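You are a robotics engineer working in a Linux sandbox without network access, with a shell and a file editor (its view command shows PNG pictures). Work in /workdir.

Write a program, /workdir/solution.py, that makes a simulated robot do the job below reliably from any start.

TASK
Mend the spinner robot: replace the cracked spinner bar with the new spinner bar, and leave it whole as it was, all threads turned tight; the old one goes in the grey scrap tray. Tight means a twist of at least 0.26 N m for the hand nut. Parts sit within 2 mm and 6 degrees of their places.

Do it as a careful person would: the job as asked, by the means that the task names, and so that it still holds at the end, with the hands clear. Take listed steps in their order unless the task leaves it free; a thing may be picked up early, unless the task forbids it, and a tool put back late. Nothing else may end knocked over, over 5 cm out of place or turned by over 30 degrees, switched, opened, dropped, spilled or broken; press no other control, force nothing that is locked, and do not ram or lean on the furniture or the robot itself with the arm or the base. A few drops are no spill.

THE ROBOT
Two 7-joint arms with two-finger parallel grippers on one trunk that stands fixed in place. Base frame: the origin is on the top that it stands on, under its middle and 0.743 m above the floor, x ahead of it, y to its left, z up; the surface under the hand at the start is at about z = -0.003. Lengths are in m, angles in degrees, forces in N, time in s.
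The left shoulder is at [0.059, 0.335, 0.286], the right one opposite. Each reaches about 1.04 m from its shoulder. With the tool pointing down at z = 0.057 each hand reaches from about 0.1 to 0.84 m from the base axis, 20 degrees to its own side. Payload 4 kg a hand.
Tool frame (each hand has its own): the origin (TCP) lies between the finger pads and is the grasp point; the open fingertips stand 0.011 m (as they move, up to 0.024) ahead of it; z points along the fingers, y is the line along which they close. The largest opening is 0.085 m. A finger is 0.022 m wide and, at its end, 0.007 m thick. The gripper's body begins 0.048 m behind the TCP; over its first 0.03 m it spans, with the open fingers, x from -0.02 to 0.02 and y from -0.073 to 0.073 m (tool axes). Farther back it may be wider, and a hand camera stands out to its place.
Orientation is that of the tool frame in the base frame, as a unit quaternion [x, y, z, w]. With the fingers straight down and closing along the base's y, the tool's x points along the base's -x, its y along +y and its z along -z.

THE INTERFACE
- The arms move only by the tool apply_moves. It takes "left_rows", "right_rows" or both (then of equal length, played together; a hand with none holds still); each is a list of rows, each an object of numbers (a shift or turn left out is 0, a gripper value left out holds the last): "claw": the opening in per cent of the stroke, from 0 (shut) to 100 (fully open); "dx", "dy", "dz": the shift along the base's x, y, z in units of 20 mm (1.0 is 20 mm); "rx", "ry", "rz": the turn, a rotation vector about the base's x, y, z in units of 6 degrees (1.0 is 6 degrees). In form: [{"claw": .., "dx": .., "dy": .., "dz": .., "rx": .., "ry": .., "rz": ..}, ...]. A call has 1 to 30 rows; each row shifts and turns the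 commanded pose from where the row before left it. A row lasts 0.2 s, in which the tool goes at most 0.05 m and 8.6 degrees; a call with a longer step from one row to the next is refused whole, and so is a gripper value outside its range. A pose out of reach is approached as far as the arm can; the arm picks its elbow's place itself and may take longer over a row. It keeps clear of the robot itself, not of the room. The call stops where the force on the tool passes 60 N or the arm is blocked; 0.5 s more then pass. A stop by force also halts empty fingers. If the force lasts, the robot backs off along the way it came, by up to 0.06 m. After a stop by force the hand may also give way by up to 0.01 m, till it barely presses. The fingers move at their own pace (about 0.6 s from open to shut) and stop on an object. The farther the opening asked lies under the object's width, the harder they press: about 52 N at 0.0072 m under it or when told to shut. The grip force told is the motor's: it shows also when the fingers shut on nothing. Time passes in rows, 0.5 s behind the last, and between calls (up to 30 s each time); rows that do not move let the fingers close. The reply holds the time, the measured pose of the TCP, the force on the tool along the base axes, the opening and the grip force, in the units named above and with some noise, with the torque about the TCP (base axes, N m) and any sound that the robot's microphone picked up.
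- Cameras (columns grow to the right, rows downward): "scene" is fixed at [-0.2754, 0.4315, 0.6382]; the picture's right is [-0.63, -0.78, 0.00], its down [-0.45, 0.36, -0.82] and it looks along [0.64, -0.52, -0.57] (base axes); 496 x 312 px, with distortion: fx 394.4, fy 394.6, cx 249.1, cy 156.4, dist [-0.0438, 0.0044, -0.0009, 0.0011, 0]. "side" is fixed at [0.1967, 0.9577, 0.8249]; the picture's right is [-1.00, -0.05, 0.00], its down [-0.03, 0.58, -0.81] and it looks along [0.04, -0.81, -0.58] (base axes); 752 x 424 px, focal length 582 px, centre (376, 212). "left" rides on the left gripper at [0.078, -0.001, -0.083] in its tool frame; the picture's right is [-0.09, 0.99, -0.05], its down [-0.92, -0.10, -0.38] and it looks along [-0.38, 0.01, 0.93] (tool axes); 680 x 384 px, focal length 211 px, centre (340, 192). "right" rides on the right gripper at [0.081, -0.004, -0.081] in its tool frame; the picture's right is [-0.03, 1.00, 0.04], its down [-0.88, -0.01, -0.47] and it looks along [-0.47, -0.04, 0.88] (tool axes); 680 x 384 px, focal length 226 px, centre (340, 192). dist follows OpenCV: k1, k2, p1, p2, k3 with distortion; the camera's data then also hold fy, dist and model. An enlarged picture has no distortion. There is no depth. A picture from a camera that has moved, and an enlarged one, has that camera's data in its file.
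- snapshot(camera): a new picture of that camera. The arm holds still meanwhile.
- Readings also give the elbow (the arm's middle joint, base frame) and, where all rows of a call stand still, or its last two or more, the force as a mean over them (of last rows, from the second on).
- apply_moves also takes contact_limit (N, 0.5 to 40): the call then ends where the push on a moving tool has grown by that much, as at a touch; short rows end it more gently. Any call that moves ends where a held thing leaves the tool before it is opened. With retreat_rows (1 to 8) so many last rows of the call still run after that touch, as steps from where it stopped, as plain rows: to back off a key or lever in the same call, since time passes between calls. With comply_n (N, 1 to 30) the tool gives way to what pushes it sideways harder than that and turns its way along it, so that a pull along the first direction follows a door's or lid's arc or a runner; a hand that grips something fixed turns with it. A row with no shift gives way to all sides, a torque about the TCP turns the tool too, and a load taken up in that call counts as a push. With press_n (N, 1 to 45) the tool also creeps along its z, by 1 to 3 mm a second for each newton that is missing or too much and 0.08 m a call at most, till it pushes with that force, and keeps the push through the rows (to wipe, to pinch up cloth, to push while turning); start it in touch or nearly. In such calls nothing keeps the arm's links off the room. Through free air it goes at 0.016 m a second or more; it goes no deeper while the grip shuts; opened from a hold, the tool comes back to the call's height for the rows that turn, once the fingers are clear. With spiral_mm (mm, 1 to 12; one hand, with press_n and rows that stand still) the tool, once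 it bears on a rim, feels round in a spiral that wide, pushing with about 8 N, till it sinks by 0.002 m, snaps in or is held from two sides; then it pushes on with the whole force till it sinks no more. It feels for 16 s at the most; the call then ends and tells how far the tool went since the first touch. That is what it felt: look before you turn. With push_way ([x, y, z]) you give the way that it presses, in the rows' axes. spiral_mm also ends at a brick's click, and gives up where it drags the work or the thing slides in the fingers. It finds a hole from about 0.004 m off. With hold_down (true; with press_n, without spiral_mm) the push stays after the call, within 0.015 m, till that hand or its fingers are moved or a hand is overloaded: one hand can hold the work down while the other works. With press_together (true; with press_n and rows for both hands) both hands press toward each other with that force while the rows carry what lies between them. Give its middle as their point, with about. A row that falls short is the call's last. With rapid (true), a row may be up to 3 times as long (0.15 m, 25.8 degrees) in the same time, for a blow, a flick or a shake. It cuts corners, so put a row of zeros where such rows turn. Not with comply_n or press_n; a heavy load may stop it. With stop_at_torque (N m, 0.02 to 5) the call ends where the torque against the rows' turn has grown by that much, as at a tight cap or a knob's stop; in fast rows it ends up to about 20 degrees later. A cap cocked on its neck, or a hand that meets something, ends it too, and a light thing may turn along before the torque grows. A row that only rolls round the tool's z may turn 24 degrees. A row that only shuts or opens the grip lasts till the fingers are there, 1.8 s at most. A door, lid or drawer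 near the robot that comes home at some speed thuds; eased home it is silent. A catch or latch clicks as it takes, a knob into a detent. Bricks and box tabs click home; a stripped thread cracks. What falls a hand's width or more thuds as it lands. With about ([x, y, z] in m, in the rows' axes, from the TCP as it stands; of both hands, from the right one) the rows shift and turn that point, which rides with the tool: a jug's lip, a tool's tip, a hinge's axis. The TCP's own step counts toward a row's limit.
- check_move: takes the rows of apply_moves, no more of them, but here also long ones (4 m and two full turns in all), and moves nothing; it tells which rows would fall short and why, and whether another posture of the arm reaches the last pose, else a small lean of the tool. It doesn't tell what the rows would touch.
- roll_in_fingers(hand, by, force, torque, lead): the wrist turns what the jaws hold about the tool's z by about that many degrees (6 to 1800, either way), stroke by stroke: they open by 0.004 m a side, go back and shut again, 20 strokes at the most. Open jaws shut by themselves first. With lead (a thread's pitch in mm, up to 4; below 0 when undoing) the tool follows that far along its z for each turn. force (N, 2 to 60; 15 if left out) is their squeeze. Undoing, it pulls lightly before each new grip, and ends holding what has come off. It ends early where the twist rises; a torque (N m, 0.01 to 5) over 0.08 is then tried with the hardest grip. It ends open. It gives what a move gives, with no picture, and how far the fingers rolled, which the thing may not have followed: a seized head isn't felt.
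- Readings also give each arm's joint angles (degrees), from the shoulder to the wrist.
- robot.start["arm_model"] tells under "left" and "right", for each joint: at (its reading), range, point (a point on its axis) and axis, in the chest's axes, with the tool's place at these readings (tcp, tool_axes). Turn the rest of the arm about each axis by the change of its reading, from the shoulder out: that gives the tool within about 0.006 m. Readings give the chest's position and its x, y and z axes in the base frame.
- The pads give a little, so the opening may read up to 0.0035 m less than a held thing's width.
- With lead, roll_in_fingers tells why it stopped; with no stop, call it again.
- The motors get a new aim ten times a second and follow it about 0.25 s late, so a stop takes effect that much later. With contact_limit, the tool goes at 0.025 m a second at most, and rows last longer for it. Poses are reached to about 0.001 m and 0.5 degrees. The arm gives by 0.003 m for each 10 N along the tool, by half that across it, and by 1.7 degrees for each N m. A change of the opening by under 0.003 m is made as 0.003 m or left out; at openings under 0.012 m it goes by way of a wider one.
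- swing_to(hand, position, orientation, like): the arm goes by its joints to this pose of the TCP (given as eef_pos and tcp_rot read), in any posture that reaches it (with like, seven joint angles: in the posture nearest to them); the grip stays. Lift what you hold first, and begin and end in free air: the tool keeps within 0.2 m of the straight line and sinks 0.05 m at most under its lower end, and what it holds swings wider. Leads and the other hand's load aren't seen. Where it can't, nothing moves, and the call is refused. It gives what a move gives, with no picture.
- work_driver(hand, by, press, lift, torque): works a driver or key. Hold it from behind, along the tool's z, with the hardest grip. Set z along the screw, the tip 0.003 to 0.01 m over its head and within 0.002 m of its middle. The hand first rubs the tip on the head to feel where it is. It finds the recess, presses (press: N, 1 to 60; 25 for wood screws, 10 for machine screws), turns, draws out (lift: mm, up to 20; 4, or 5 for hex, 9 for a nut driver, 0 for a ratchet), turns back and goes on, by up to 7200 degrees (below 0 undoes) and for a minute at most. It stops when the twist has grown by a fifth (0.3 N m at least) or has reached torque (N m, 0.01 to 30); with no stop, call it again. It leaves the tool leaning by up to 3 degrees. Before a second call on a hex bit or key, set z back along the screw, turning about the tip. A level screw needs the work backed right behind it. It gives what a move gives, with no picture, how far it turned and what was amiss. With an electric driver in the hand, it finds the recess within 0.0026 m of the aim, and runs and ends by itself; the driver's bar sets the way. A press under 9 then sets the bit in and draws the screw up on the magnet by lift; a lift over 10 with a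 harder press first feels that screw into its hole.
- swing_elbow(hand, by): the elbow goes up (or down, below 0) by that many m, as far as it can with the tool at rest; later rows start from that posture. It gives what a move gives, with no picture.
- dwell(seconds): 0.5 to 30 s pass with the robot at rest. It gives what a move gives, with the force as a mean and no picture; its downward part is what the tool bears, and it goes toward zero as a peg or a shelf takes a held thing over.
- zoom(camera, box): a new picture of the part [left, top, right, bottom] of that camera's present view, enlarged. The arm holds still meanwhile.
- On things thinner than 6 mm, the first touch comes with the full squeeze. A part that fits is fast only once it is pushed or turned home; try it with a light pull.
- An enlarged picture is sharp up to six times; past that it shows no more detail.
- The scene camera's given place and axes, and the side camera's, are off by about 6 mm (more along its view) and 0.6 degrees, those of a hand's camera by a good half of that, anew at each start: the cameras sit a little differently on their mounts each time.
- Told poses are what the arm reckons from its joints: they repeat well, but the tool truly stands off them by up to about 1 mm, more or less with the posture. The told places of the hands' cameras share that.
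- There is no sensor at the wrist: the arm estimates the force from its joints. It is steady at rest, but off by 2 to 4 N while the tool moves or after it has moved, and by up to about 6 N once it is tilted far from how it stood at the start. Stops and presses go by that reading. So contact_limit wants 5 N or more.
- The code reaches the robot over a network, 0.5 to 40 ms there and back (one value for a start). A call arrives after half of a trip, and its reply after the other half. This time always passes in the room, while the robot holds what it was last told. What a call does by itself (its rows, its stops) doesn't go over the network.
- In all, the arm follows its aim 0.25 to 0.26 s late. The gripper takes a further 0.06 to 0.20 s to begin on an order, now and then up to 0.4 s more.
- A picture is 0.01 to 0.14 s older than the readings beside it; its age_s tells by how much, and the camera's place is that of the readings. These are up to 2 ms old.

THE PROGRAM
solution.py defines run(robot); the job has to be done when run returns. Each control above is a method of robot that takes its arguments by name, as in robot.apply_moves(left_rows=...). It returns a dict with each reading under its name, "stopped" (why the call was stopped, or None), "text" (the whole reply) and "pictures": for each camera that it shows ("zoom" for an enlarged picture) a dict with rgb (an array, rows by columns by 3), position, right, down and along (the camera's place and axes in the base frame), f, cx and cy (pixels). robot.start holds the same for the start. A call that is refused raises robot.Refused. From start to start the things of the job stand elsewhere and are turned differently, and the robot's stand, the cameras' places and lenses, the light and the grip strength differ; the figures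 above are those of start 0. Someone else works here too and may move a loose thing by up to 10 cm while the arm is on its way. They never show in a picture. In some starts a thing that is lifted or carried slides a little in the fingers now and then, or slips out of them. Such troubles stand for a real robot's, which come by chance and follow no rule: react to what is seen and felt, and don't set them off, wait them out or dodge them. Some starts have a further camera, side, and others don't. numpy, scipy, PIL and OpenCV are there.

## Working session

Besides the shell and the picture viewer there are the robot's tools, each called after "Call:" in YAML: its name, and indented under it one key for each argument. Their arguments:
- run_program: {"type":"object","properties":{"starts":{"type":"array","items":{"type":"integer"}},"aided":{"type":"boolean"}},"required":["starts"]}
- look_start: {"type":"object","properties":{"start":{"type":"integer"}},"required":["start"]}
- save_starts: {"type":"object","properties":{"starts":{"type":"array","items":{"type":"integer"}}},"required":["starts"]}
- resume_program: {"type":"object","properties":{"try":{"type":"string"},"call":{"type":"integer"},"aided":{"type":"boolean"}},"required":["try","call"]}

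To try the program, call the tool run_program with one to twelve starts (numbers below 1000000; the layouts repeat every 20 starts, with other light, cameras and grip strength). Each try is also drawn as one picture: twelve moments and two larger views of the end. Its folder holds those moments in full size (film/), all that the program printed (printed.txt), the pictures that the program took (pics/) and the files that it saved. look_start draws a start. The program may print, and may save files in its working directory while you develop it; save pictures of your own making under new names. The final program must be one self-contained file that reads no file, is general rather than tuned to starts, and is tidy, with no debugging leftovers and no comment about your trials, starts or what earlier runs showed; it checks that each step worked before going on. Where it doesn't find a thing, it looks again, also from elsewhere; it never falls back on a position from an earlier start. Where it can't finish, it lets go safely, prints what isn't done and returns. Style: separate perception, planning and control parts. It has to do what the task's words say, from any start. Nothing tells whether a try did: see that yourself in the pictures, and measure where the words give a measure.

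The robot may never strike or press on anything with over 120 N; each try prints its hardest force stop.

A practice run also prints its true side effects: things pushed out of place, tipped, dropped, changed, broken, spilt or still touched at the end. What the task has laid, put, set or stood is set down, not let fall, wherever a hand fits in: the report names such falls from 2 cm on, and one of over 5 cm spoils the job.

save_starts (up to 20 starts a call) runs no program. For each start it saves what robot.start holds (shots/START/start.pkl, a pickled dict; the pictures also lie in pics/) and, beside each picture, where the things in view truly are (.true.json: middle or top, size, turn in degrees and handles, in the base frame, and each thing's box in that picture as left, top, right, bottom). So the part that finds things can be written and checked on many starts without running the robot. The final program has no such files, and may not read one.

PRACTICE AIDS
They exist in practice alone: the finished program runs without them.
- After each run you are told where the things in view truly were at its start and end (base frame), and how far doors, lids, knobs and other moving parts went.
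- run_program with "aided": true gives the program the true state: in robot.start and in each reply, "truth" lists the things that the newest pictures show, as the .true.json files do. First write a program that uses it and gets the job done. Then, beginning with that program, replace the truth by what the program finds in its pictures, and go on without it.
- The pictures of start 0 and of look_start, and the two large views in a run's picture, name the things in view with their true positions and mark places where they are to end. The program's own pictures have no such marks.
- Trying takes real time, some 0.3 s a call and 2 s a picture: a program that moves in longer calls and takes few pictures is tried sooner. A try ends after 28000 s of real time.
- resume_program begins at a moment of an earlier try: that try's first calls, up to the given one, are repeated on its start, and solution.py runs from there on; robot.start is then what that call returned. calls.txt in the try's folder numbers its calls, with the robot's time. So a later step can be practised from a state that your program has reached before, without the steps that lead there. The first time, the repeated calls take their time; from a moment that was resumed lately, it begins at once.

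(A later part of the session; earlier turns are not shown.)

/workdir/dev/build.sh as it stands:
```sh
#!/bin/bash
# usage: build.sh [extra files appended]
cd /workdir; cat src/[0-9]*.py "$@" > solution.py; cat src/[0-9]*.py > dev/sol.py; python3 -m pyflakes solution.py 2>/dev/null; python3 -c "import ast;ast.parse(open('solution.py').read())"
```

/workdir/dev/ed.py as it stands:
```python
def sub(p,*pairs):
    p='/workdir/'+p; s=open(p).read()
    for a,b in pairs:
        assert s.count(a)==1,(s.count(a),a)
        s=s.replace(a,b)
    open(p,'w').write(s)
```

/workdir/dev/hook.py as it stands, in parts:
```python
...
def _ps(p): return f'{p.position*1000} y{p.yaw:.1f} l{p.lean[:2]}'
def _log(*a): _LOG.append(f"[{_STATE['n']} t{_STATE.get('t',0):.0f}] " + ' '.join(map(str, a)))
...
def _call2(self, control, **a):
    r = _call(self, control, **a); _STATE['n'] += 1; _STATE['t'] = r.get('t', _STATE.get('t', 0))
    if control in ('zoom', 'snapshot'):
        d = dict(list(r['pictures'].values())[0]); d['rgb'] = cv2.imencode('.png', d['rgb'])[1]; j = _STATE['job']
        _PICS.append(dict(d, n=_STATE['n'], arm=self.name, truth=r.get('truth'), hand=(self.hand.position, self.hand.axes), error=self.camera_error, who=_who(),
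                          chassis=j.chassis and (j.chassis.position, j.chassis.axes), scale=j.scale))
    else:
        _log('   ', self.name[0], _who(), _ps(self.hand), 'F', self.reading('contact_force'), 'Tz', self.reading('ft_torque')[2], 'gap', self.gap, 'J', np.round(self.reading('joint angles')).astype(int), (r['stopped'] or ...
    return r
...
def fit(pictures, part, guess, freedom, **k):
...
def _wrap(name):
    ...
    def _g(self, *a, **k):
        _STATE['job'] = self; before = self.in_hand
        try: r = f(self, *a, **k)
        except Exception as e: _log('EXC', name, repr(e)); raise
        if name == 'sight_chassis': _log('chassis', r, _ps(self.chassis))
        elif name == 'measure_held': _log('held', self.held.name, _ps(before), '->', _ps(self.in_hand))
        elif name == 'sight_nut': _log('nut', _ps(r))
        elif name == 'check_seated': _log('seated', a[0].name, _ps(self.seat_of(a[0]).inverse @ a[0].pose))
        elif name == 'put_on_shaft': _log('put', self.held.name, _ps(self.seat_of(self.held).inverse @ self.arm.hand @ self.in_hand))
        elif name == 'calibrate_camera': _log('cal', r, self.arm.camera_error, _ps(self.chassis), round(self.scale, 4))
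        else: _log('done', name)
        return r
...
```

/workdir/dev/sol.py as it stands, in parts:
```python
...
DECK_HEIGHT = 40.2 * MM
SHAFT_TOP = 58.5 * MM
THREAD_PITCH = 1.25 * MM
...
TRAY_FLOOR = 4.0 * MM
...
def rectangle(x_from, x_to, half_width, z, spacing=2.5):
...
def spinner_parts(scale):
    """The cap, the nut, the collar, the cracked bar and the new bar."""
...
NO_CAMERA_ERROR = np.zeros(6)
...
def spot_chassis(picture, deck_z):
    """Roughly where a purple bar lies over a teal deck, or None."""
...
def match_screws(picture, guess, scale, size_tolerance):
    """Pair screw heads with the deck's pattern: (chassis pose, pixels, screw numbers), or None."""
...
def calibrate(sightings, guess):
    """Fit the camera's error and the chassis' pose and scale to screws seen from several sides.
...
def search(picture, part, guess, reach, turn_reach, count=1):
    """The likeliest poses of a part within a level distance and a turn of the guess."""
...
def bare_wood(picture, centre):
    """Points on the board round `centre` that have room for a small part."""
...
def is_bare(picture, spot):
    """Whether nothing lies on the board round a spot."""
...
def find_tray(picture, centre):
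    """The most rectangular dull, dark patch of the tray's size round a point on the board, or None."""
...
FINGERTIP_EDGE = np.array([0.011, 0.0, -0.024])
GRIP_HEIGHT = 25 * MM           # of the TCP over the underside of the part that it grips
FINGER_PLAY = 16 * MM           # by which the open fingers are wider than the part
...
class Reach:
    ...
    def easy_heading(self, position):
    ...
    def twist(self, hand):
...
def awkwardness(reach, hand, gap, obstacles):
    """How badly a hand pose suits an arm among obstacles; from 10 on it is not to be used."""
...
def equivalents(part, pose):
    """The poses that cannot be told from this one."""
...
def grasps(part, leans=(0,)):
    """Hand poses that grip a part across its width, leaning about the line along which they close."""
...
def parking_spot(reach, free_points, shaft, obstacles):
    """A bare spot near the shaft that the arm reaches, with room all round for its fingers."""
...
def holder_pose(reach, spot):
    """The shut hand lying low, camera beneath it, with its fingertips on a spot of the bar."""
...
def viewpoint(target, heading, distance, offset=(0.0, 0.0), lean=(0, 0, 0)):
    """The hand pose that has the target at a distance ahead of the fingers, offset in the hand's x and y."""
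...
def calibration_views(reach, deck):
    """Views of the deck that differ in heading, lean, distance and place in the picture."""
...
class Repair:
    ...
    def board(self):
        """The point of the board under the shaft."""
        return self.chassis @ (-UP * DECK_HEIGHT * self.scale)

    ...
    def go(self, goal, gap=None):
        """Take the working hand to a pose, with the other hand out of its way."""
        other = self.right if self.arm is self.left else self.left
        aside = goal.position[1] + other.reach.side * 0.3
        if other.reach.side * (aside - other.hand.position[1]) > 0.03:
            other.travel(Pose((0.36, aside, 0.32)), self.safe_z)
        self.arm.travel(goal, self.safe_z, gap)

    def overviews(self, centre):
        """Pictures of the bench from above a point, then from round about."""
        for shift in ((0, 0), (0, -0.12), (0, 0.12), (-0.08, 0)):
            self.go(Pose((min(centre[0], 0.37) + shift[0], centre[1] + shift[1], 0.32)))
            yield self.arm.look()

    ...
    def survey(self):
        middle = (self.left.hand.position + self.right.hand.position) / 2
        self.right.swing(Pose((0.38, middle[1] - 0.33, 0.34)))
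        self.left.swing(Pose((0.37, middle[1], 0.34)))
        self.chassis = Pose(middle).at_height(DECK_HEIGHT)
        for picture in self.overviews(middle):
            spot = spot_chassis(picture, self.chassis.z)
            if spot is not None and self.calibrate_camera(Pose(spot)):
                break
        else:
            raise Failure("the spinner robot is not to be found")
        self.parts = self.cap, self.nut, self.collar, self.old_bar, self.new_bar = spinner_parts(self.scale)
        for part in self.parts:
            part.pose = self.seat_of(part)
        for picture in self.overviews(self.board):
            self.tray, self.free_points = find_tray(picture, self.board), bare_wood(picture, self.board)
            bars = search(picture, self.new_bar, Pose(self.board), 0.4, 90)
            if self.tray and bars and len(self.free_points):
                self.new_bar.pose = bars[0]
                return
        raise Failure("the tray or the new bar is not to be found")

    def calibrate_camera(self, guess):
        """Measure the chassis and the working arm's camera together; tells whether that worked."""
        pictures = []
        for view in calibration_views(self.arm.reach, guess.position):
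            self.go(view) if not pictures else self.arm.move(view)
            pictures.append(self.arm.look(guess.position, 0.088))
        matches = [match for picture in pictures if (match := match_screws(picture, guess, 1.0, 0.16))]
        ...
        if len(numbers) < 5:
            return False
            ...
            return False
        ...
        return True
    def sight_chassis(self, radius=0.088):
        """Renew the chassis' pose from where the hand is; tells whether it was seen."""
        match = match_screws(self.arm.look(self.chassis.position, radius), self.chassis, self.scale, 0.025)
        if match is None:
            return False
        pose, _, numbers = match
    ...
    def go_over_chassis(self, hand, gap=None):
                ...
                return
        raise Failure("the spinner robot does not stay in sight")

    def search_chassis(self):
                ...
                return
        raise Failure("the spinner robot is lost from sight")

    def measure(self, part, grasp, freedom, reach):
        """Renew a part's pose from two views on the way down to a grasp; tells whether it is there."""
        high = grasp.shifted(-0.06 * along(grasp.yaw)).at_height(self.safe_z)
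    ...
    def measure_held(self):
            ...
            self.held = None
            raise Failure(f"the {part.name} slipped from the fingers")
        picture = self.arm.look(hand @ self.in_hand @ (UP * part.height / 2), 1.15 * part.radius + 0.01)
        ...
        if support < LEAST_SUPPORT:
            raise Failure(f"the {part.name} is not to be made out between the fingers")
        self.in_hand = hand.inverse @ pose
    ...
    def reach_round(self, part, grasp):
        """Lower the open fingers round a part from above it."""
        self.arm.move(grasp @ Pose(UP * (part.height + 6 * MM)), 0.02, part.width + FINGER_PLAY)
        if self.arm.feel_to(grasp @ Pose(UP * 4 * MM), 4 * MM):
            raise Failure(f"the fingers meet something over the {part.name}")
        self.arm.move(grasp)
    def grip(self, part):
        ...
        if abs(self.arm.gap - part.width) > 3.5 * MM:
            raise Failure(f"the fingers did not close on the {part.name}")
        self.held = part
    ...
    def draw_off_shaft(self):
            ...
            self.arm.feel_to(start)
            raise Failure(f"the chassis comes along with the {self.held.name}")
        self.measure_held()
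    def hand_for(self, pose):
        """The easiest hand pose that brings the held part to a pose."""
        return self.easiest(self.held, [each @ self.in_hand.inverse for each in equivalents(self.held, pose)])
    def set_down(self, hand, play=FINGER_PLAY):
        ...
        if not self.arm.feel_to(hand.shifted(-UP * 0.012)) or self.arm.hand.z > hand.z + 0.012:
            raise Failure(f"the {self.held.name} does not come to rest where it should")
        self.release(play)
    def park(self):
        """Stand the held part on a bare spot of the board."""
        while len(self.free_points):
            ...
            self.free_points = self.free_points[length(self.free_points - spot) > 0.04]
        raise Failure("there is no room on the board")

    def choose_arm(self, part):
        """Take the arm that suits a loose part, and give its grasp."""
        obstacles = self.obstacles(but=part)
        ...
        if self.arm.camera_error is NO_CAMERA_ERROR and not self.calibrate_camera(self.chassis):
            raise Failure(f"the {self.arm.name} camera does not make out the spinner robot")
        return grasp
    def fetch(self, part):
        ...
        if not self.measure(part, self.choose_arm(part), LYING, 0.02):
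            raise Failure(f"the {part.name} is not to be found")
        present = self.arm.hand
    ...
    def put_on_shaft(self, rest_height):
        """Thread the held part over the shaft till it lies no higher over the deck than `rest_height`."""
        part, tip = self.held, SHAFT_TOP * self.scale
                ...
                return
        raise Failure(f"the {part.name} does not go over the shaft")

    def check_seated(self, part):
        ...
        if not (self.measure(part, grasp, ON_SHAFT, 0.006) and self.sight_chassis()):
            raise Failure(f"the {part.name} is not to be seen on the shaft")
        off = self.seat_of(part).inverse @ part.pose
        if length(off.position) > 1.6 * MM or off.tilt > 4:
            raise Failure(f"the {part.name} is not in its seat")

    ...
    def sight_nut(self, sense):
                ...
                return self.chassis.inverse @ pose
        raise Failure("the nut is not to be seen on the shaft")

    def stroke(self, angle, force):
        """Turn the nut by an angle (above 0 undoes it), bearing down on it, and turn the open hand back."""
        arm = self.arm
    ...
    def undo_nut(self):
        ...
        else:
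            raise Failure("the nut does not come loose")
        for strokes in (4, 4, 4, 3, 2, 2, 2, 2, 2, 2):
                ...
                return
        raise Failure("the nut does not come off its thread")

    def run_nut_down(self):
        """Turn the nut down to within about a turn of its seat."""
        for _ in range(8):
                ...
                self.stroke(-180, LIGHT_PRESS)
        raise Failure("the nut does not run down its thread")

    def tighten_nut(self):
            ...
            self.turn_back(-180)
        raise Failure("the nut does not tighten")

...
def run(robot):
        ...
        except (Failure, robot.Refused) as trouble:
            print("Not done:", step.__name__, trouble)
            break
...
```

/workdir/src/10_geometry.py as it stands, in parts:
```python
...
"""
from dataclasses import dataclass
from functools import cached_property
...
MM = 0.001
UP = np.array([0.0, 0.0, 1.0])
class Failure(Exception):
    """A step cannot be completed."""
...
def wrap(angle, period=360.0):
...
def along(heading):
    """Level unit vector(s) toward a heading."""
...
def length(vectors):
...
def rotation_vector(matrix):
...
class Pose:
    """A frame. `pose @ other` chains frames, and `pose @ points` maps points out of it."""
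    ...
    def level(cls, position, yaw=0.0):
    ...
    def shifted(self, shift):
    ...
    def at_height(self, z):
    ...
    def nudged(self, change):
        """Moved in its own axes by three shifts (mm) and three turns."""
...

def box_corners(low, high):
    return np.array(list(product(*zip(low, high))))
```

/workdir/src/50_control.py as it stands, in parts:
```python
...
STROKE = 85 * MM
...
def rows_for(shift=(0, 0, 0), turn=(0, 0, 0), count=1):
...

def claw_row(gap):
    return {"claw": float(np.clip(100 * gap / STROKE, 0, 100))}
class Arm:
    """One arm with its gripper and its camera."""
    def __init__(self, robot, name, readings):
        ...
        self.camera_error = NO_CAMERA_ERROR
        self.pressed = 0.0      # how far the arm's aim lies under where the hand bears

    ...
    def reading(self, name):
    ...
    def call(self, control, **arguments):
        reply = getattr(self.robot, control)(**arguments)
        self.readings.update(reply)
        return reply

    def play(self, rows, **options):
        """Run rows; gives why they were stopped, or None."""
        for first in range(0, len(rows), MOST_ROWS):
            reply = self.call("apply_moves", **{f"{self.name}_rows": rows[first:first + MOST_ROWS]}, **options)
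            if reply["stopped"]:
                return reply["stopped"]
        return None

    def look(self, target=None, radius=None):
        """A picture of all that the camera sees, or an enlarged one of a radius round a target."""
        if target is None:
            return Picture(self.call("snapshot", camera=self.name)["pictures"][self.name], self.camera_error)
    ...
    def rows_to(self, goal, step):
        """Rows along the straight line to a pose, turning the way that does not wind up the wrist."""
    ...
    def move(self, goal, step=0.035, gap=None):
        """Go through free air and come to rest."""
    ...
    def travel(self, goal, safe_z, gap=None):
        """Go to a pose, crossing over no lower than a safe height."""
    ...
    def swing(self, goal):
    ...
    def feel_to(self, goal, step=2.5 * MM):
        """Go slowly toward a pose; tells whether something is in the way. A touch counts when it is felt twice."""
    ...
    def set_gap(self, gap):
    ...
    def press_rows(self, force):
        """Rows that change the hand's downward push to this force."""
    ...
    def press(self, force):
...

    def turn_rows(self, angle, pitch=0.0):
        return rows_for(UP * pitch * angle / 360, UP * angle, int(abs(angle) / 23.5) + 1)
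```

View /tmp/a.png

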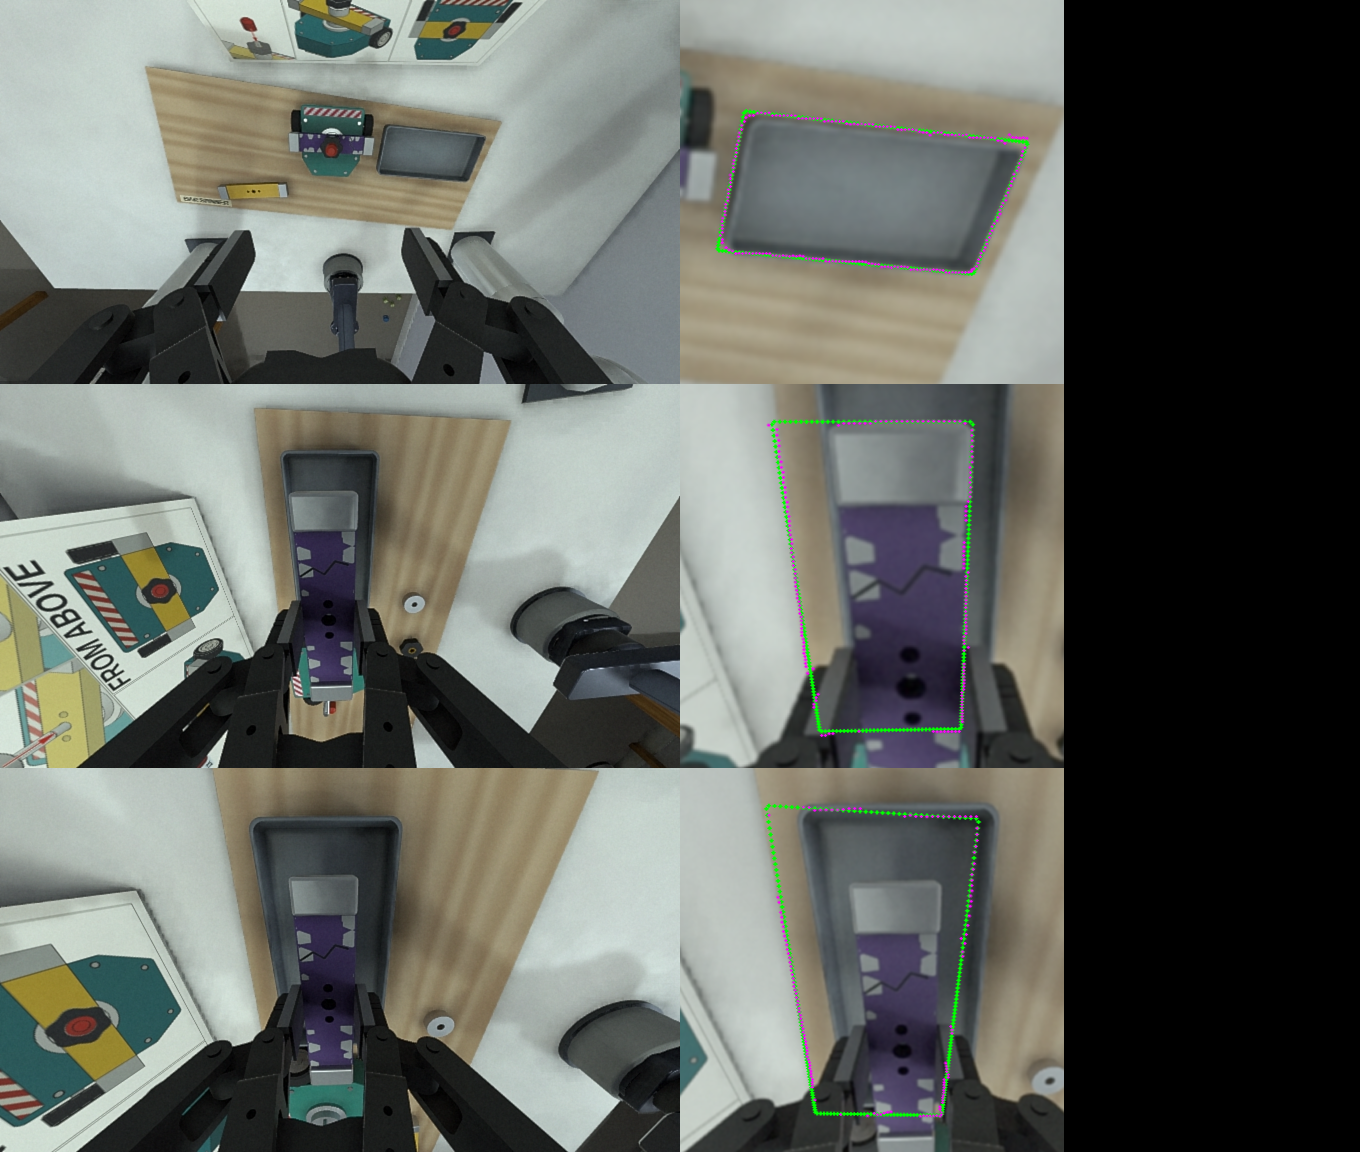

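```bash
cd /workdir && cp -r src /tmp/src_016 && cat > src/60_job.py <<'EOF'


# ======================================================================================
# The job
# ======================================================================================

# How far a part may be off its guessed pose, as in Pose.nudged.
LYING = np.array([4.0, 4.0, 6.0, 3.0, 6.0, 6.0])
HELD = np.array([4.0, 1.0, 2.0, 0.7, 5.0, 3.0])
ON_SHAFT = np.array([1.0, 1.0, 4.0, 1.0, 1.0, 6.0])
ON_THREAD = np.array([0.01, 0.01, 4.0, 0.01, 0.01, 6.0])
LEAST_SUPPORT = 0.45

FIRM_PRESS, LIGHT_PRESS = 42.0, 10.0    # keep the light chassis from lifting or turning
TIGHT_TWIST = 0.5                       # N m; the reading is coarse, so well over the 0.26 asked for
GRASP_LEANS = (0, -6, 6, -12, 12, -18, 18)
ATTEMPTS = 4


class Repair:
    def __init__(self, robot):
        readings = dict(robot.start)
        self.left, self.right = Arm(robot, "left", readings), Arm(robot, "right", readings)
        self.arm = self.left
        self.chassis, self.scale = None, 1.0
        self.parts, self.tray, self.free_points = (), None, None
        self.on_shaft = set()
        self.held, self.in_hand = None, None

    # ---- What is known ----------------------------------------------------------------

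    @property
    def board(self):
        """The point of the board under the shaft."""
        return self.chassis @ (-UP * DECK_HEIGHT * self.scale)

    @property
    def safe_z(self):
        return self.chassis.z + 0.125

    @property
    def other_arm(self):
        return self.right if self.arm is self.left else self.left

    def seat_of(self, part):
        return self.chassis @ Pose(UP * part.seat)

    def obstacles(self, but):
        body = np.concatenate([rectangle(-68, 68, 62, 5, 8) - (0, 8, 0), np.outer(np.arange(0, 60, 8), UP)])
        things = [thing for thing in (*self.parts, self.tray) if thing is not but]
        return np.concatenate([self.chassis @ (body * MM), *(thing.pose @ thing.edges[::3, 0] for thing in things)])

    def easiest(self, part, hands):
        obstacles = self.obstacles(but=part)
        return min(hands, key=lambda hand: awkwardness(self.arm.reach, hand, part.width + FINGER_PLAY, obstacles))

    # ---- Getting about ----------------------------------------------------------------

    def go(self, goal, gap=None):
        """Take the working hand to a pose, with the other hand out of its way."""
        other = self.other_arm
        aside = goal.position[1] + other.reach.side * 0.3
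        if other.reach.side * (aside - other.hand.position[1]) > 0.03:
            other.travel(Pose((0.36, aside, 0.32)), self.safe_z)
        self.arm.travel(goal, self.safe_z, gap)

    def overviews(self, centre, radius=None):
        """Pictures of the bench from above a point, then from round about."""
        for shift in ((0, 0), (0, -0.12), (0, 0.12), (-0.08, 0)):
            self.go(Pose((min(centre[0], 0.37) + shift[0], centre[1] + shift[1], 0.32)), None if self.held else STROKE)
            yield self.arm.look(centre, radius)

    # ---- Finding things ---------------------------------------------------------------

    def calibrate_camera(self, guess):
        """Measure the chassis and the working arm's camera together; tells whether that worked."""
        pictures = []
        for view in calibration_views(self.arm.reach, guess.position):
            self.go(view, STROKE) if not pictures else self.arm.move(view)
            pictures.append(self.arm.look(guess.position, 0.088))
        matches = [match for picture in pictures if (match := match_screws(picture, guess, 1.0, 0.16))]
        guess, _, numbers = max(matches, key=lambda match: len(match[2]), default=(None, None, ()))
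        if len(numbers) < 5:
            return False
        sightings = [(picture.told_camera, *match[1:]) for picture in pictures
                     if (match := match_screws(picture, guess, 1.0, 0.16)) and len(match[2]) >= 3
                     and abs(wrap(match[0].yaw - guess.yaw)) < 5]
        error, chassis, scale, misfit = calibrate(sightings, guess)
        if len(sightings) < 5 or misfit > 0.8:
            return False
        self.arm.camera_error = error
        self.place_chassis(chassis)
        if not self.parts:
            self.scale = scale
        return True

    def place_chassis(self, pose):
        for part in self.on_shaft:
            part.pose = pose @ self.chassis.inverse @ part.pose
        self.chassis = pose

    def sight_chassis(self, radius=0.088):
        """Renew the chassis' pose from where the hand is; tells whether it was seen.

        The farther it seems to have moved, the more of its screws have to bear that out.
        """
        match = match_screws(self.arm.look(self.chassis.position, radius), self.chassis, self.scale, 0.02)
        if match is None:
            return False
        pose, _, numbers = match
        moved = self.chassis.inverse @ pose
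        doubt = length(moved.position) / (8 * MM) + abs(moved.yaw) / 15
        if len(numbers) < min(4, 2 + int(doubt)):
            return False
        self.place_chassis(pose)
        return True

    def search_chassis(self):
        for turn in (0, 70, -70):
            heading = self.arm.reach.easy_heading(self.chassis.position) + turn
            self.go(viewpoint(self.chassis.position, heading, 0.2, (0.06, 0)))
            if self.sight_chassis(0.16):
                return
        raise Failure("the spinner robot is lost from sight")

    def go_over_chassis(self, goal):
        """Go to a hand pose over the chassis and look at it, following it if it has moved."""
        goal = self.chassis.inverse @ goal
        for _ in range(4):
            expected = self.chassis
            self.go(self.chassis @ goal)
            if not self.sight_chassis():
                self.search_chassis()
            elif length(self.chassis.position - expected.position) < 5 * MM:
                return
        raise Failure("the spinner robot does not stay in sight")

    def locate_tray(self, viewed_from):
        for picture in self.overviews(viewed_from):
            if tray := find_tray(picture, self.board):
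                self.tray = tray
                return picture
        raise Failure("the scrap tray is not to be found")

    def measure(self, part, grasp, freedom, reach):
        """Renew a part's pose from two views on the way down to a grasp; tells whether it is there."""
        self.go(grasp.shifted(-0.06 * along(grasp.yaw)).at_height(self.safe_z), STROKE)
        pictures = [self.arm.look(part.pose @ (UP * part.height), part.radius + reach)]
        guesses = search(pictures[0], part, part.pose, reach, 30)
        if not guesses:
            return False
        guess, support = fit(pictures, part, guesses[0], freedom)
        if support < LEAST_SUPPORT:
            return False
        self.arm.move(grasp.shifted(guess.position - part.pose.position).at_height(self.safe_z))
        self.arm.move(self.arm.hand.at_height(min(grasp.z + 0.06, self.safe_z - 0.02)))
        pictures.append(self.arm.look(guess @ (UP * part.height), part.radius + 0.012))
        pose, support = fit(pictures, part, guess, freedom)
        if support >= LEAST_SUPPORT:
            part.pose = pose
        return support >= LEAST_SUPPORT

    def whereabouts(self, part):
        """Where a loose part may be: where it was left, then what looks like it round about."""
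        centre = Pose(part.pose.position).at_height(self.board[2])
        if part.pose.z < self.chassis.z:
            yield part.pose
        for picture in self.overviews(centre.position, 0.18):
            yield from search(picture, part, centre, 0.18, 90, 2)

    def locate(self, part):
        """Find a loose part and leave the arm that suits it just over it."""
        for guess in self.whereabouts(part):
            part.pose = guess
            if self.measure(part, self.choose_arm(part), LYING, 0.02):
                return
        raise Failure(f"the {part.name} is not to be found")

    def check_held(self):
        part = self.held
        if self.arm.gap < part.width - 6 * MM:
            self.held, part.pose = None, self.arm.hand @ self.in_hand
            raise Failure(f"the {part.name} slipped from the fingers")

    def measure_held(self):
        self.check_held()
        part, hand = self.held, self.arm.hand
        picture = self.arm.look(hand @ self.in_hand @ (UP * part.height / 2), 1.15 * part.radius + 0.01)
        fits = [fit([picture], part, guess, HELD) for guess in search(picture, part, hand @ self.in_hand, 0.012, 6, 2)]
        pose, support = max(fits, key=lambda result: result[1], default=(None, 0.0))
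        if support < LEAST_SUPPORT:
            raise Failure(f"the {part.name} is not to be made out between the fingers")
        self.in_hand = hand.inverse @ pose

    def check_seated(self, part):
        part.pose = self.seat_of(part)
        if not (self.measure(part, self.nearest_grasp(part), ON_SHAFT, 0.006) and self.sight_chassis()):
            raise Failure(f"the {part.name} is not to be seen on the shaft")
        off = self.seat_of(part).inverse @ part.pose
        if length(off.position) > 1.6 * MM or off.tilt > 4:
            raise Failure(f"the {part.name} is not in its seat")

    # ---- Handling parts ---------------------------------------------------------------

    def choose_arm(self, part):
        """Take the arm that suits a loose part, and give its grasp."""
        obstacles = self.obstacles(but=part)
        self.arm, grasp = min(
            product((self.left, self.right), grasps(part, GRASP_LEANS)),
            key=lambda pair: awkwardness(pair[0].reach, pair[1], part.width + FINGER_PLAY, obstacles)
            + 1.5 * (pair[0] is self.right))
        if self.arm.camera_error is NO_CAMERA_ERROR and not self.calibrate_camera(self.chassis):
            raise Failure(f"the {self.arm.name} camera does not make out the spinner robot")
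        return grasp

    def nearest_grasp(self, part, leans=(0,)):
        return min(grasps(part, leans), key=lambda grasp: length(rotation_vector(grasp.axes @ self.arm.hand.axes.T)))

    def reach_round(self, part, grasp):
        """Lower the open fingers round a part from above it."""
        self.arm.move(grasp @ Pose(UP * (part.height + 6 * MM)), 0.02, part.width + FINGER_PLAY)
        if self.arm.feel_to(grasp @ Pose(UP * 4 * MM), 4 * MM):
            raise Failure(f"the fingers meet something over the {part.name}")
        self.arm.move(grasp)

    def grip(self, part):
        self.arm.set_gap(0)
        if abs(self.arm.gap - part.width) > 3.5 * MM:
            raise Failure(f"the fingers did not close on the {part.name}")
        self.held = part
        self.in_hand = min(equivalents(part, self.arm.hand.inverse @ part.pose), key=lambda pose: abs(pose.yaw))

    def release(self, play=FINGER_PLAY):
        part, self.held = self.held, None
        self.arm.play(self.arm.press_rows(0) + [claw_row(part.width + play)])
        part.pose = self.arm.hand @ self.in_hand
        self.arm.move(self.arm.hand @ Pose(UP * 0.04), 0.015)

    def grip_on_shaft(self, part):
        self.go_over_chassis(self.easiest(part, grasps(part)).at_height(self.chassis.z + 0.11))
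        self.reach_round(part, self.nearest_grasp(part))
        self.grip(part)

    def draw_off_shaft(self):
        """Lift the held part clear of the shaft, and make sure that the chassis stays behind."""
        start = self.arm.hand
        for z in (start.z + 0.01, self.chassis.z + SHAFT_TOP * self.scale + GRIP_HEIGHT + 0.02):
            self.arm.move(start.at_height(z), 5 * MM)
            if not self.sight_chassis():
                self.arm.feel_to(start)
                raise Failure(f"the chassis comes along with the {self.held.name}")
        self.measure_held()
        self.on_shaft.discard(self.held)

    def fetch(self, part):
        """Get a part into the hand, from the shaft or from wherever it lies."""
        if part in self.on_shaft:
            self.grip_on_shaft(part)
            self.draw_off_shaft()
        elif part is not self.held:
            self.locate(part)
            self.reach_round(part, self.nearest_grasp(part, GRASP_LEANS))
            self.grip(part)
            self.arm.move(self.arm.hand.shifted(UP * 0.02), 0.01)

    def hand_for(self, pose):
        """The easiest hand pose that brings the held part to a pose."""
        return self.easiest(self.held, [each @ self.in_hand.inverse for each in equivalents(self.held, pose)])

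    def set_down(self, hand, play=FINGER_PLAY):
        self.go(hand.shifted(UP * 0.03))
        touched = self.arm.feel_to(hand.shifted(-UP * 0.012))
        self.check_held()
        if not touched or self.arm.hand.z > hand.z + 0.012:
            raise Failure(f"the {self.held.name} does not come to rest where it should")
        self.release(play)

    def park(self):
        """Stand the held part on a bare spot of the board."""
        while len(self.free_points):
            spot = parking_spot(self.arm.reach, self.free_points, self.board, self.obstacles(but=self.held))
            hand = self.hand_for(Pose(spot))
            self.go(hand.at_height(self.safe_z))
            if is_bare(self.arm.look(spot, 0.05), spot):
                return self.set_down(hand)
            self.free_points = self.free_points[length(self.free_points - spot) > 0.04]
        raise Failure("there is no room on the board")

    def put_on_shaft(self, rest_height):
        """Thread the held part over the shaft till it lies no higher over the deck than `rest_height`."""
        part, tip = self.held, SHAFT_TOP * self.scale
        for _ in range(ATTEMPTS):
            seat = self.chassis.inverse @ self.hand_for(self.seat_of(part)) @ self.in_hand
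            self.go_over_chassis(self.chassis @ seat.at_height(tip + 0.02) @ self.in_hand.inverse)
            self.measure_held()
            for height in (tip + 0.01, tip + 0.003):
                self.arm.move(self.chassis @ seat.at_height(height) @ self.in_hand.inverse, 5 * MM)
            self.arm.feel_to(self.chassis @ seat.shifted(-UP * 0.008) @ self.in_hand.inverse)
            self.check_held()
            if (self.arm.hand @ self.in_hand).z < self.chassis.z + rest_height:
                self.on_shaft.add(part)
                return self.release()
        raise Failure(f"the {part.name} does not go over the shaft")

    # ---- The cap ----------------------------------------------------------------------

    def pull_cap(self):
        """Pull the cap off while the other hand holds the chassis down by its bar."""
        holder, cap = self.other_arm, self.cap
        rest = holder.hand
        spot = self.chassis @ (0.034 * np.sign(self.chassis.axes[1, 0]) * holder.reach.side, 0, self.collar.seat)
        hold = holder_pose(holder.reach, spot)
        grasp = min(grasps(cap), key=lambda hand: along(hand.yaw) @ along(hold.yaw)
                    + 9 * (abs(self.arm.reach.twist(hand)) > 100))
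        self.go(grasp.shifted((0, -0.15 * holder.reach.side, 0)).at_height(self.safe_z + 0.03), STROKE)
        ready = hold.shifted(0.04 * along(hold.yaw) + 0.13 * UP)
        hold = self.chassis.inverse @ hold
        holder.swing(ready)
        try:
            self.sight_chassis()
            holder.move(self.chassis @ hold.shifted(UP * 0.015), gap=0)
            if not holder.feel_to(self.chassis @ hold.shifted(-UP * 0.01)):
                raise Failure("the holding hand misses the bar")
            holder.press(FIRM_PRESS)
            self.arm.move(self.nearest_grasp(cap).at_height(self.chassis.z + 0.11))
            if not self.sight_chassis():
                raise Failure("the spinner robot is lost from sight")
            self.reach_round(cap, self.nearest_grasp(cap))
            self.grip(cap)
            self.arm.move(self.arm.hand.shifted(UP * 0.028), 4 * MM)
        finally:
            holder.press(0)
            holder.move(holder.hand.shifted(0.012 * UP + 0.005 * along(holder.hand.yaw)))
            holder.move(holder.hand.shifted(0.08 * along(holder.hand.yaw) + 0.03 * UP))
            holder.move(holder.hand.shifted(0.12 * UP), gap=STROKE)
            holder.swing(rest)
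        self.draw_off_shaft()

    def push_cap_home(self):
        """Press on the cap with the shut fingertips till it snaps in."""
        arm, cap = self.arm, self.cap
        cap.pose = self.seat_of(cap)
        self.go_over_chassis(self.easiest(cap, grasps(cap)).at_height(self.chassis.z + 0.11))
        touch = self.nearest_grasp(cap).at_height(cap.pose.z + cap.height - FINGERTIP_EDGE[2])
        arm.set_gap(0)
        arm.move(touch.shifted(UP * 0.007))
        if not arm.feel_to(touch.shifted(-UP * 0.007), 1.5 * MM):
            raise Failure("the cap is not on the shaft")
        for force in np.arange(12, 70, 7):
            arm.press(force)
            if "snap" in arm.heard:
                arm.press(0)
                return arm.move(touch.shifted(UP * 0.02))
            if arm.reading("contact_force")[2] > 50:
                break
        raise Failure("the cap does not snap in")

    # ---- The nut ----------------------------------------------------------------------

    def sight_nut(self, sense):
        """Look at the nut, and reach round the flats where a stroke begins; gives its pose on the chassis."""
        def first_grasp():
            return min(grasps(self.nut), key=lambda hand: abs(reach.twist(hand) + 90 * sense - 5 * reach.side))

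        reach, nut = self.arm.reach, self.nut
        self.go_over_chassis(first_grasp().at_height(self.chassis.z + 0.1))
        guess = Pose.level(self.chassis.position, nut.pose.yaw).at_height(nut.pose.z)
        picture = self.arm.look(guess @ (UP * nut.height), 0.03)
        for found in search(picture, nut, guess, 0.008, 30):
            top, eye = found @ (UP * nut.height), picture.camera.pose.position
            rise = (top - guess.position)[:2] @ (top - eye)[:2] / length((top - eye)[:2]) ** 2 * (eye[2] - top[2])
            pose, support = fit([picture], nut, Pose(guess.position + UP * rise, found.axes), ON_THREAD)
            if support >= LEAST_SUPPORT:
                nut.pose = pose
                self.reach_round(nut, first_grasp())
                return self.chassis.inverse @ pose
        raise Failure("the nut is not to be seen on the shaft")

    def stroke(self, angle, force):
        """Turn the nut by an angle (above 0 undoes it), bearing down on it, and turn the open hand back."""
        self.grip(self.nut)
        self.arm.play(self.arm.press_rows(force) + turn_rows(angle, THREAD_PITCH))
        self.turn_back(angle)

    def turn_back(self, angle):
        arm, nut, self.held = self.arm, self.nut, None
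        nut.pose = nut.pose @ Pose.level(UP * THREAD_PITCH * angle / 360, angle)
        arm.play(arm.press_rows(0) + [claw_row(nut.width + 1.4 * FINGER_PLAY)] + turn_rows(-angle))
        if abs(sag := nut.pose.z + GRIP_HEIGHT - arm.hand.z) > 1 * MM:
            arm.play(rows_for(UP * sag))

    def undo_nut(self):
        first = self.sight_nut(+1)
        self.stroke(20, FIRM_PRESS)
        if abs(wrap(self.sight_nut(+1).yaw - first.yaw, 60)) < 8:
            raise Failure("the nut does not come loose")
        for strokes in (4, 4, 4, 3, 2, 2, 2, 2, 2, 2):
            before = self.nut.pose.z
            for _ in range(strokes):
                self.stroke(180, LIGHT_PRESS)
            self.sight_nut(+1)
            if self.nut.pose.z - before < 0.45 * strokes * THREAD_PITCH / 2:
                return
        raise Failure("the nut does not come off its thread")

    def run_nut_down(self):
        """Turn the nut down to within about a turn of its seat."""
        for _ in range(8):
            strokes = min(4, int((self.sight_nut(-1).z - self.nut.seat - 0.9 * MM) / (THREAD_PITCH / 2)))
            if strokes <= 0:
                return
            for _ in range(strokes):
                self.stroke(-180, LIGHT_PRESS)
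        raise Failure("the nut does not run down its thread")

    def tighten_nut(self):
        arm, twists = self.arm, []
        for _ in range(5):
            self.grip(self.nut)
            arm.press(FIRM_PRESS)
            twists.append(arm.reading("ft_torque")[2])
            for _ in range(18):
                arm.play(turn_rows(-10, THREAD_PITCH))
                twists.append(arm.reading("ft_torque")[2])
                if twists[-1] - np.median(twists) > TIGHT_TWIST:
                    return self.release()
            self.turn_back(-180)
        raise Failure("the nut does not tighten")

    # ---- The steps; each can be taken up again after a failure --------------------------

    def survey(self):
        """find the spinner robot, the scrap tray and the new bar"""
        middle = (self.left.hand.position + self.right.hand.position) / 2
        self.right.swing(Pose((0.38, middle[1] - 0.33, 0.34)))
        self.left.swing(Pose((0.37, middle[1], 0.34)))
        self.chassis = Pose(middle).at_height(DECK_HEIGHT)
        for picture in self.overviews(middle):
            spot = spot_chassis(picture, self.chassis.z)
            if spot is not None and self.calibrate_camera(Pose(spot)):
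                break
        else:
            raise Failure("the spinner robot is not to be found")
        self.parts = self.cap, self.nut, self.collar, self.old_bar, self.new_bar = spinner_parts(self.scale)
        self.on_shaft = set(self.parts) - {self.new_bar}
        for part in self.on_shaft:
            part.pose = self.seat_of(part)
        picture = self.locate_tray(self.board)
        self.free_points = bare_wood(picture, self.board)
        self.new_bar.pose = (*search(picture, self.new_bar, Pose(self.board), 0.4, 90), Pose(self.board))[0]

    def remove_cap(self):
        """pull off the cap"""
        if self.cap in self.on_shaft:
            self.pull_cap()
        self.fetch(self.cap)
        self.park()

    def remove_nut(self):
        """undo the hand nut"""
        if self.nut in self.on_shaft:
            self.undo_nut()
        self.fetch(self.nut)
        self.park()

    def remove_collar(self):
        """lift off the collar"""
        self.fetch(self.collar)
        self.park()

    def scrap_old_bar(self):
        """put the cracked bar in the scrap tray"""
        bar = self.old_bar
        self.fetch(bar)
        beside_tray = self.tray.pose.position + (0, 0.2, 0)
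        self.locate_tray(beside_tray)
        self.measure_held()
        self.set_down(self.hand_for(self.tray.pose.shifted(UP * TRAY_FLOOR)), 10 * MM)
        for pose in search(self.locate_tray(beside_tray), bar, bar.pose, 0.12, 90):
            bar.pose = pose
        if length((bar.pose.position - self.tray.pose.position)[:2]) > 0.03:
            raise Failure("the cracked bar is not in the tray")

    def fit_new_bar(self):
        """fit the new bar"""
        self.fetch(self.new_bar)
        self.put_on_shaft(self.new_bar.seat + 2.5 * MM)
        self.check_seated(self.new_bar)

    def fit_collar(self):
        """put the collar back"""
        self.fetch(self.collar)
        self.put_on_shaft(self.collar.seat + 2.5 * MM)
        self.check_seated(self.collar)

    def fit_nut(self):
        """turn the hand nut on tight"""
        if self.nut not in self.on_shaft:
            self.fetch(self.nut)
            self.put_on_shaft(SHAFT_TOP * self.scale - 7 * MM)
        self.run_nut_down()
        self.tighten_nut()
        self.check_seated(self.nut)

    def fit_cap(self):
        """push the cap home"""
        self.fetch(self.cap)
        self.put_on_shaft(SHAFT_TOP * self.scale - 2.5 * MM)
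        self.push_cap_home()
        self.check_seated(self.cap)

    # ---- When something goes wrong ----------------------------------------------------

    def recover(self):
        """Let go of anything but a loose part, and lift the hand clear."""
        arm = self.arm
        arm.play(arm.press_rows(0) + rows_for(count=4))
        if self.held in self.on_shaft:
            self.held = None
        if self.held:
            with suppress(Failure):
                self.check_held()
        if not self.held:
            arm.set_gap(arm.gap + FINGER_PLAY)
        arm.play(arm.rows_to(arm.hand.at_height(max(arm.hand.z, self.safe_z)), 0.01))

    def attempt(self, step):
        for _ in range(ATTEMPTS):
            try:
                step()
                return True
            except Failure as trouble:
                print(f"Trying to {step.__doc__}: {trouble}.")
                self.recover()
        return False

    def retire(self):
        """Set down what is still held and lift the hands clear."""
        if self.held:
            with suppress(Failure):
                self.park()
        for arm in (self.left, self.right):
            with suppress(Failure):
                arm.move(arm.hand.at_height(max(arm.hand.z, 0.26)))


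def run(robot):
    job = Repair(robot)
    steps = [job.survey, job.remove_cap, job.remove_nut, job.remove_collar, job.scrap_old_bar,
             job.fit_new_bar, job.fit_collar, job.fit_nut, job.fit_cap]
    while steps and job.attempt(steps[0]):
        steps.pop(0)
    job.retire()
    print("Not done: " + "; ".join(step.__doc__ for step in steps) + "." if steps else "The spinner robot is mended.")
EOF
cd dev && python3 - <<'EOF'
from ed import sub
sub('src/10_geometry.py',("from dataclasses","from contextlib import suppress\nfrom dataclasses"),
('''

def box_corners(low, high):
    return np.array(list(product(*zip(low, high))))
''',''))
sub('src/50_control.py',
('''

    def turn_rows(self, angle, pitch=0.0):
        return rows_for(UP * pitch * angle / 360, UP * angle, int(abs(angle) / 23.5) + 1)''',''),
('''def claw_row(gap):''','''def turn_rows(angle, pitch=0.0):
    """Rows that turn the hand along a thread, slowly enough that the swinging elbow leaves it on the axis."""
    return rows_for(UP * pitch * angle / 360, UP * angle, int(np.ceil(abs(angle) / 12)))


def claw_row(gap):'''),
('''        reply = getattr(self.robot, control)(**arguments)
        self.readings.update(reply)
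''','''        try:
            reply = getattr(self.robot, control)(**arguments)
        except self.robot.Refused as refusal:
            raise Failure(f"{control} was refused: {refusal}") from refusal
        self.readings.update(reply)
        self.heard = reply.get("heard") or ""
'''),
('''        self.pressed = 0.0      #''','''        self.heard = ""
        self.pressed = 0.0      #'''),
('''            if reply["stopped"]:
                return reply["stopped"]''','''            if reply["stopped"]:
                self.pressed = 0.0
                return reply["stopped"]'''),
('''    def look(self, target=None, radius=None):
        """A picture of all that the camera sees, or an enlarged one of a radius round a target."""
        if target is None:''','''    def look(self, target, radius):
        """An enlarged picture of a radius round a target; with no radius, all that the camera sees."""
        if radius is None:'''))
sub('dev/hook.py',("        elif name == 'put_on_shaft': _log('put', self.held.name, _ps(self.seat_of(self.held).inverse @ self.arm.hand @ self.in_hand))",
"        elif name == 'put_on_shaft': _log('put', held.name, _ps(self.seat_of(held).inverse @ held.pose))"),("before = self.in_hand","before = self.in_hand; held = self.held"))
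EOF
cd .. && dev/build.sh dev/hook.py
```

```text
(no output)
```

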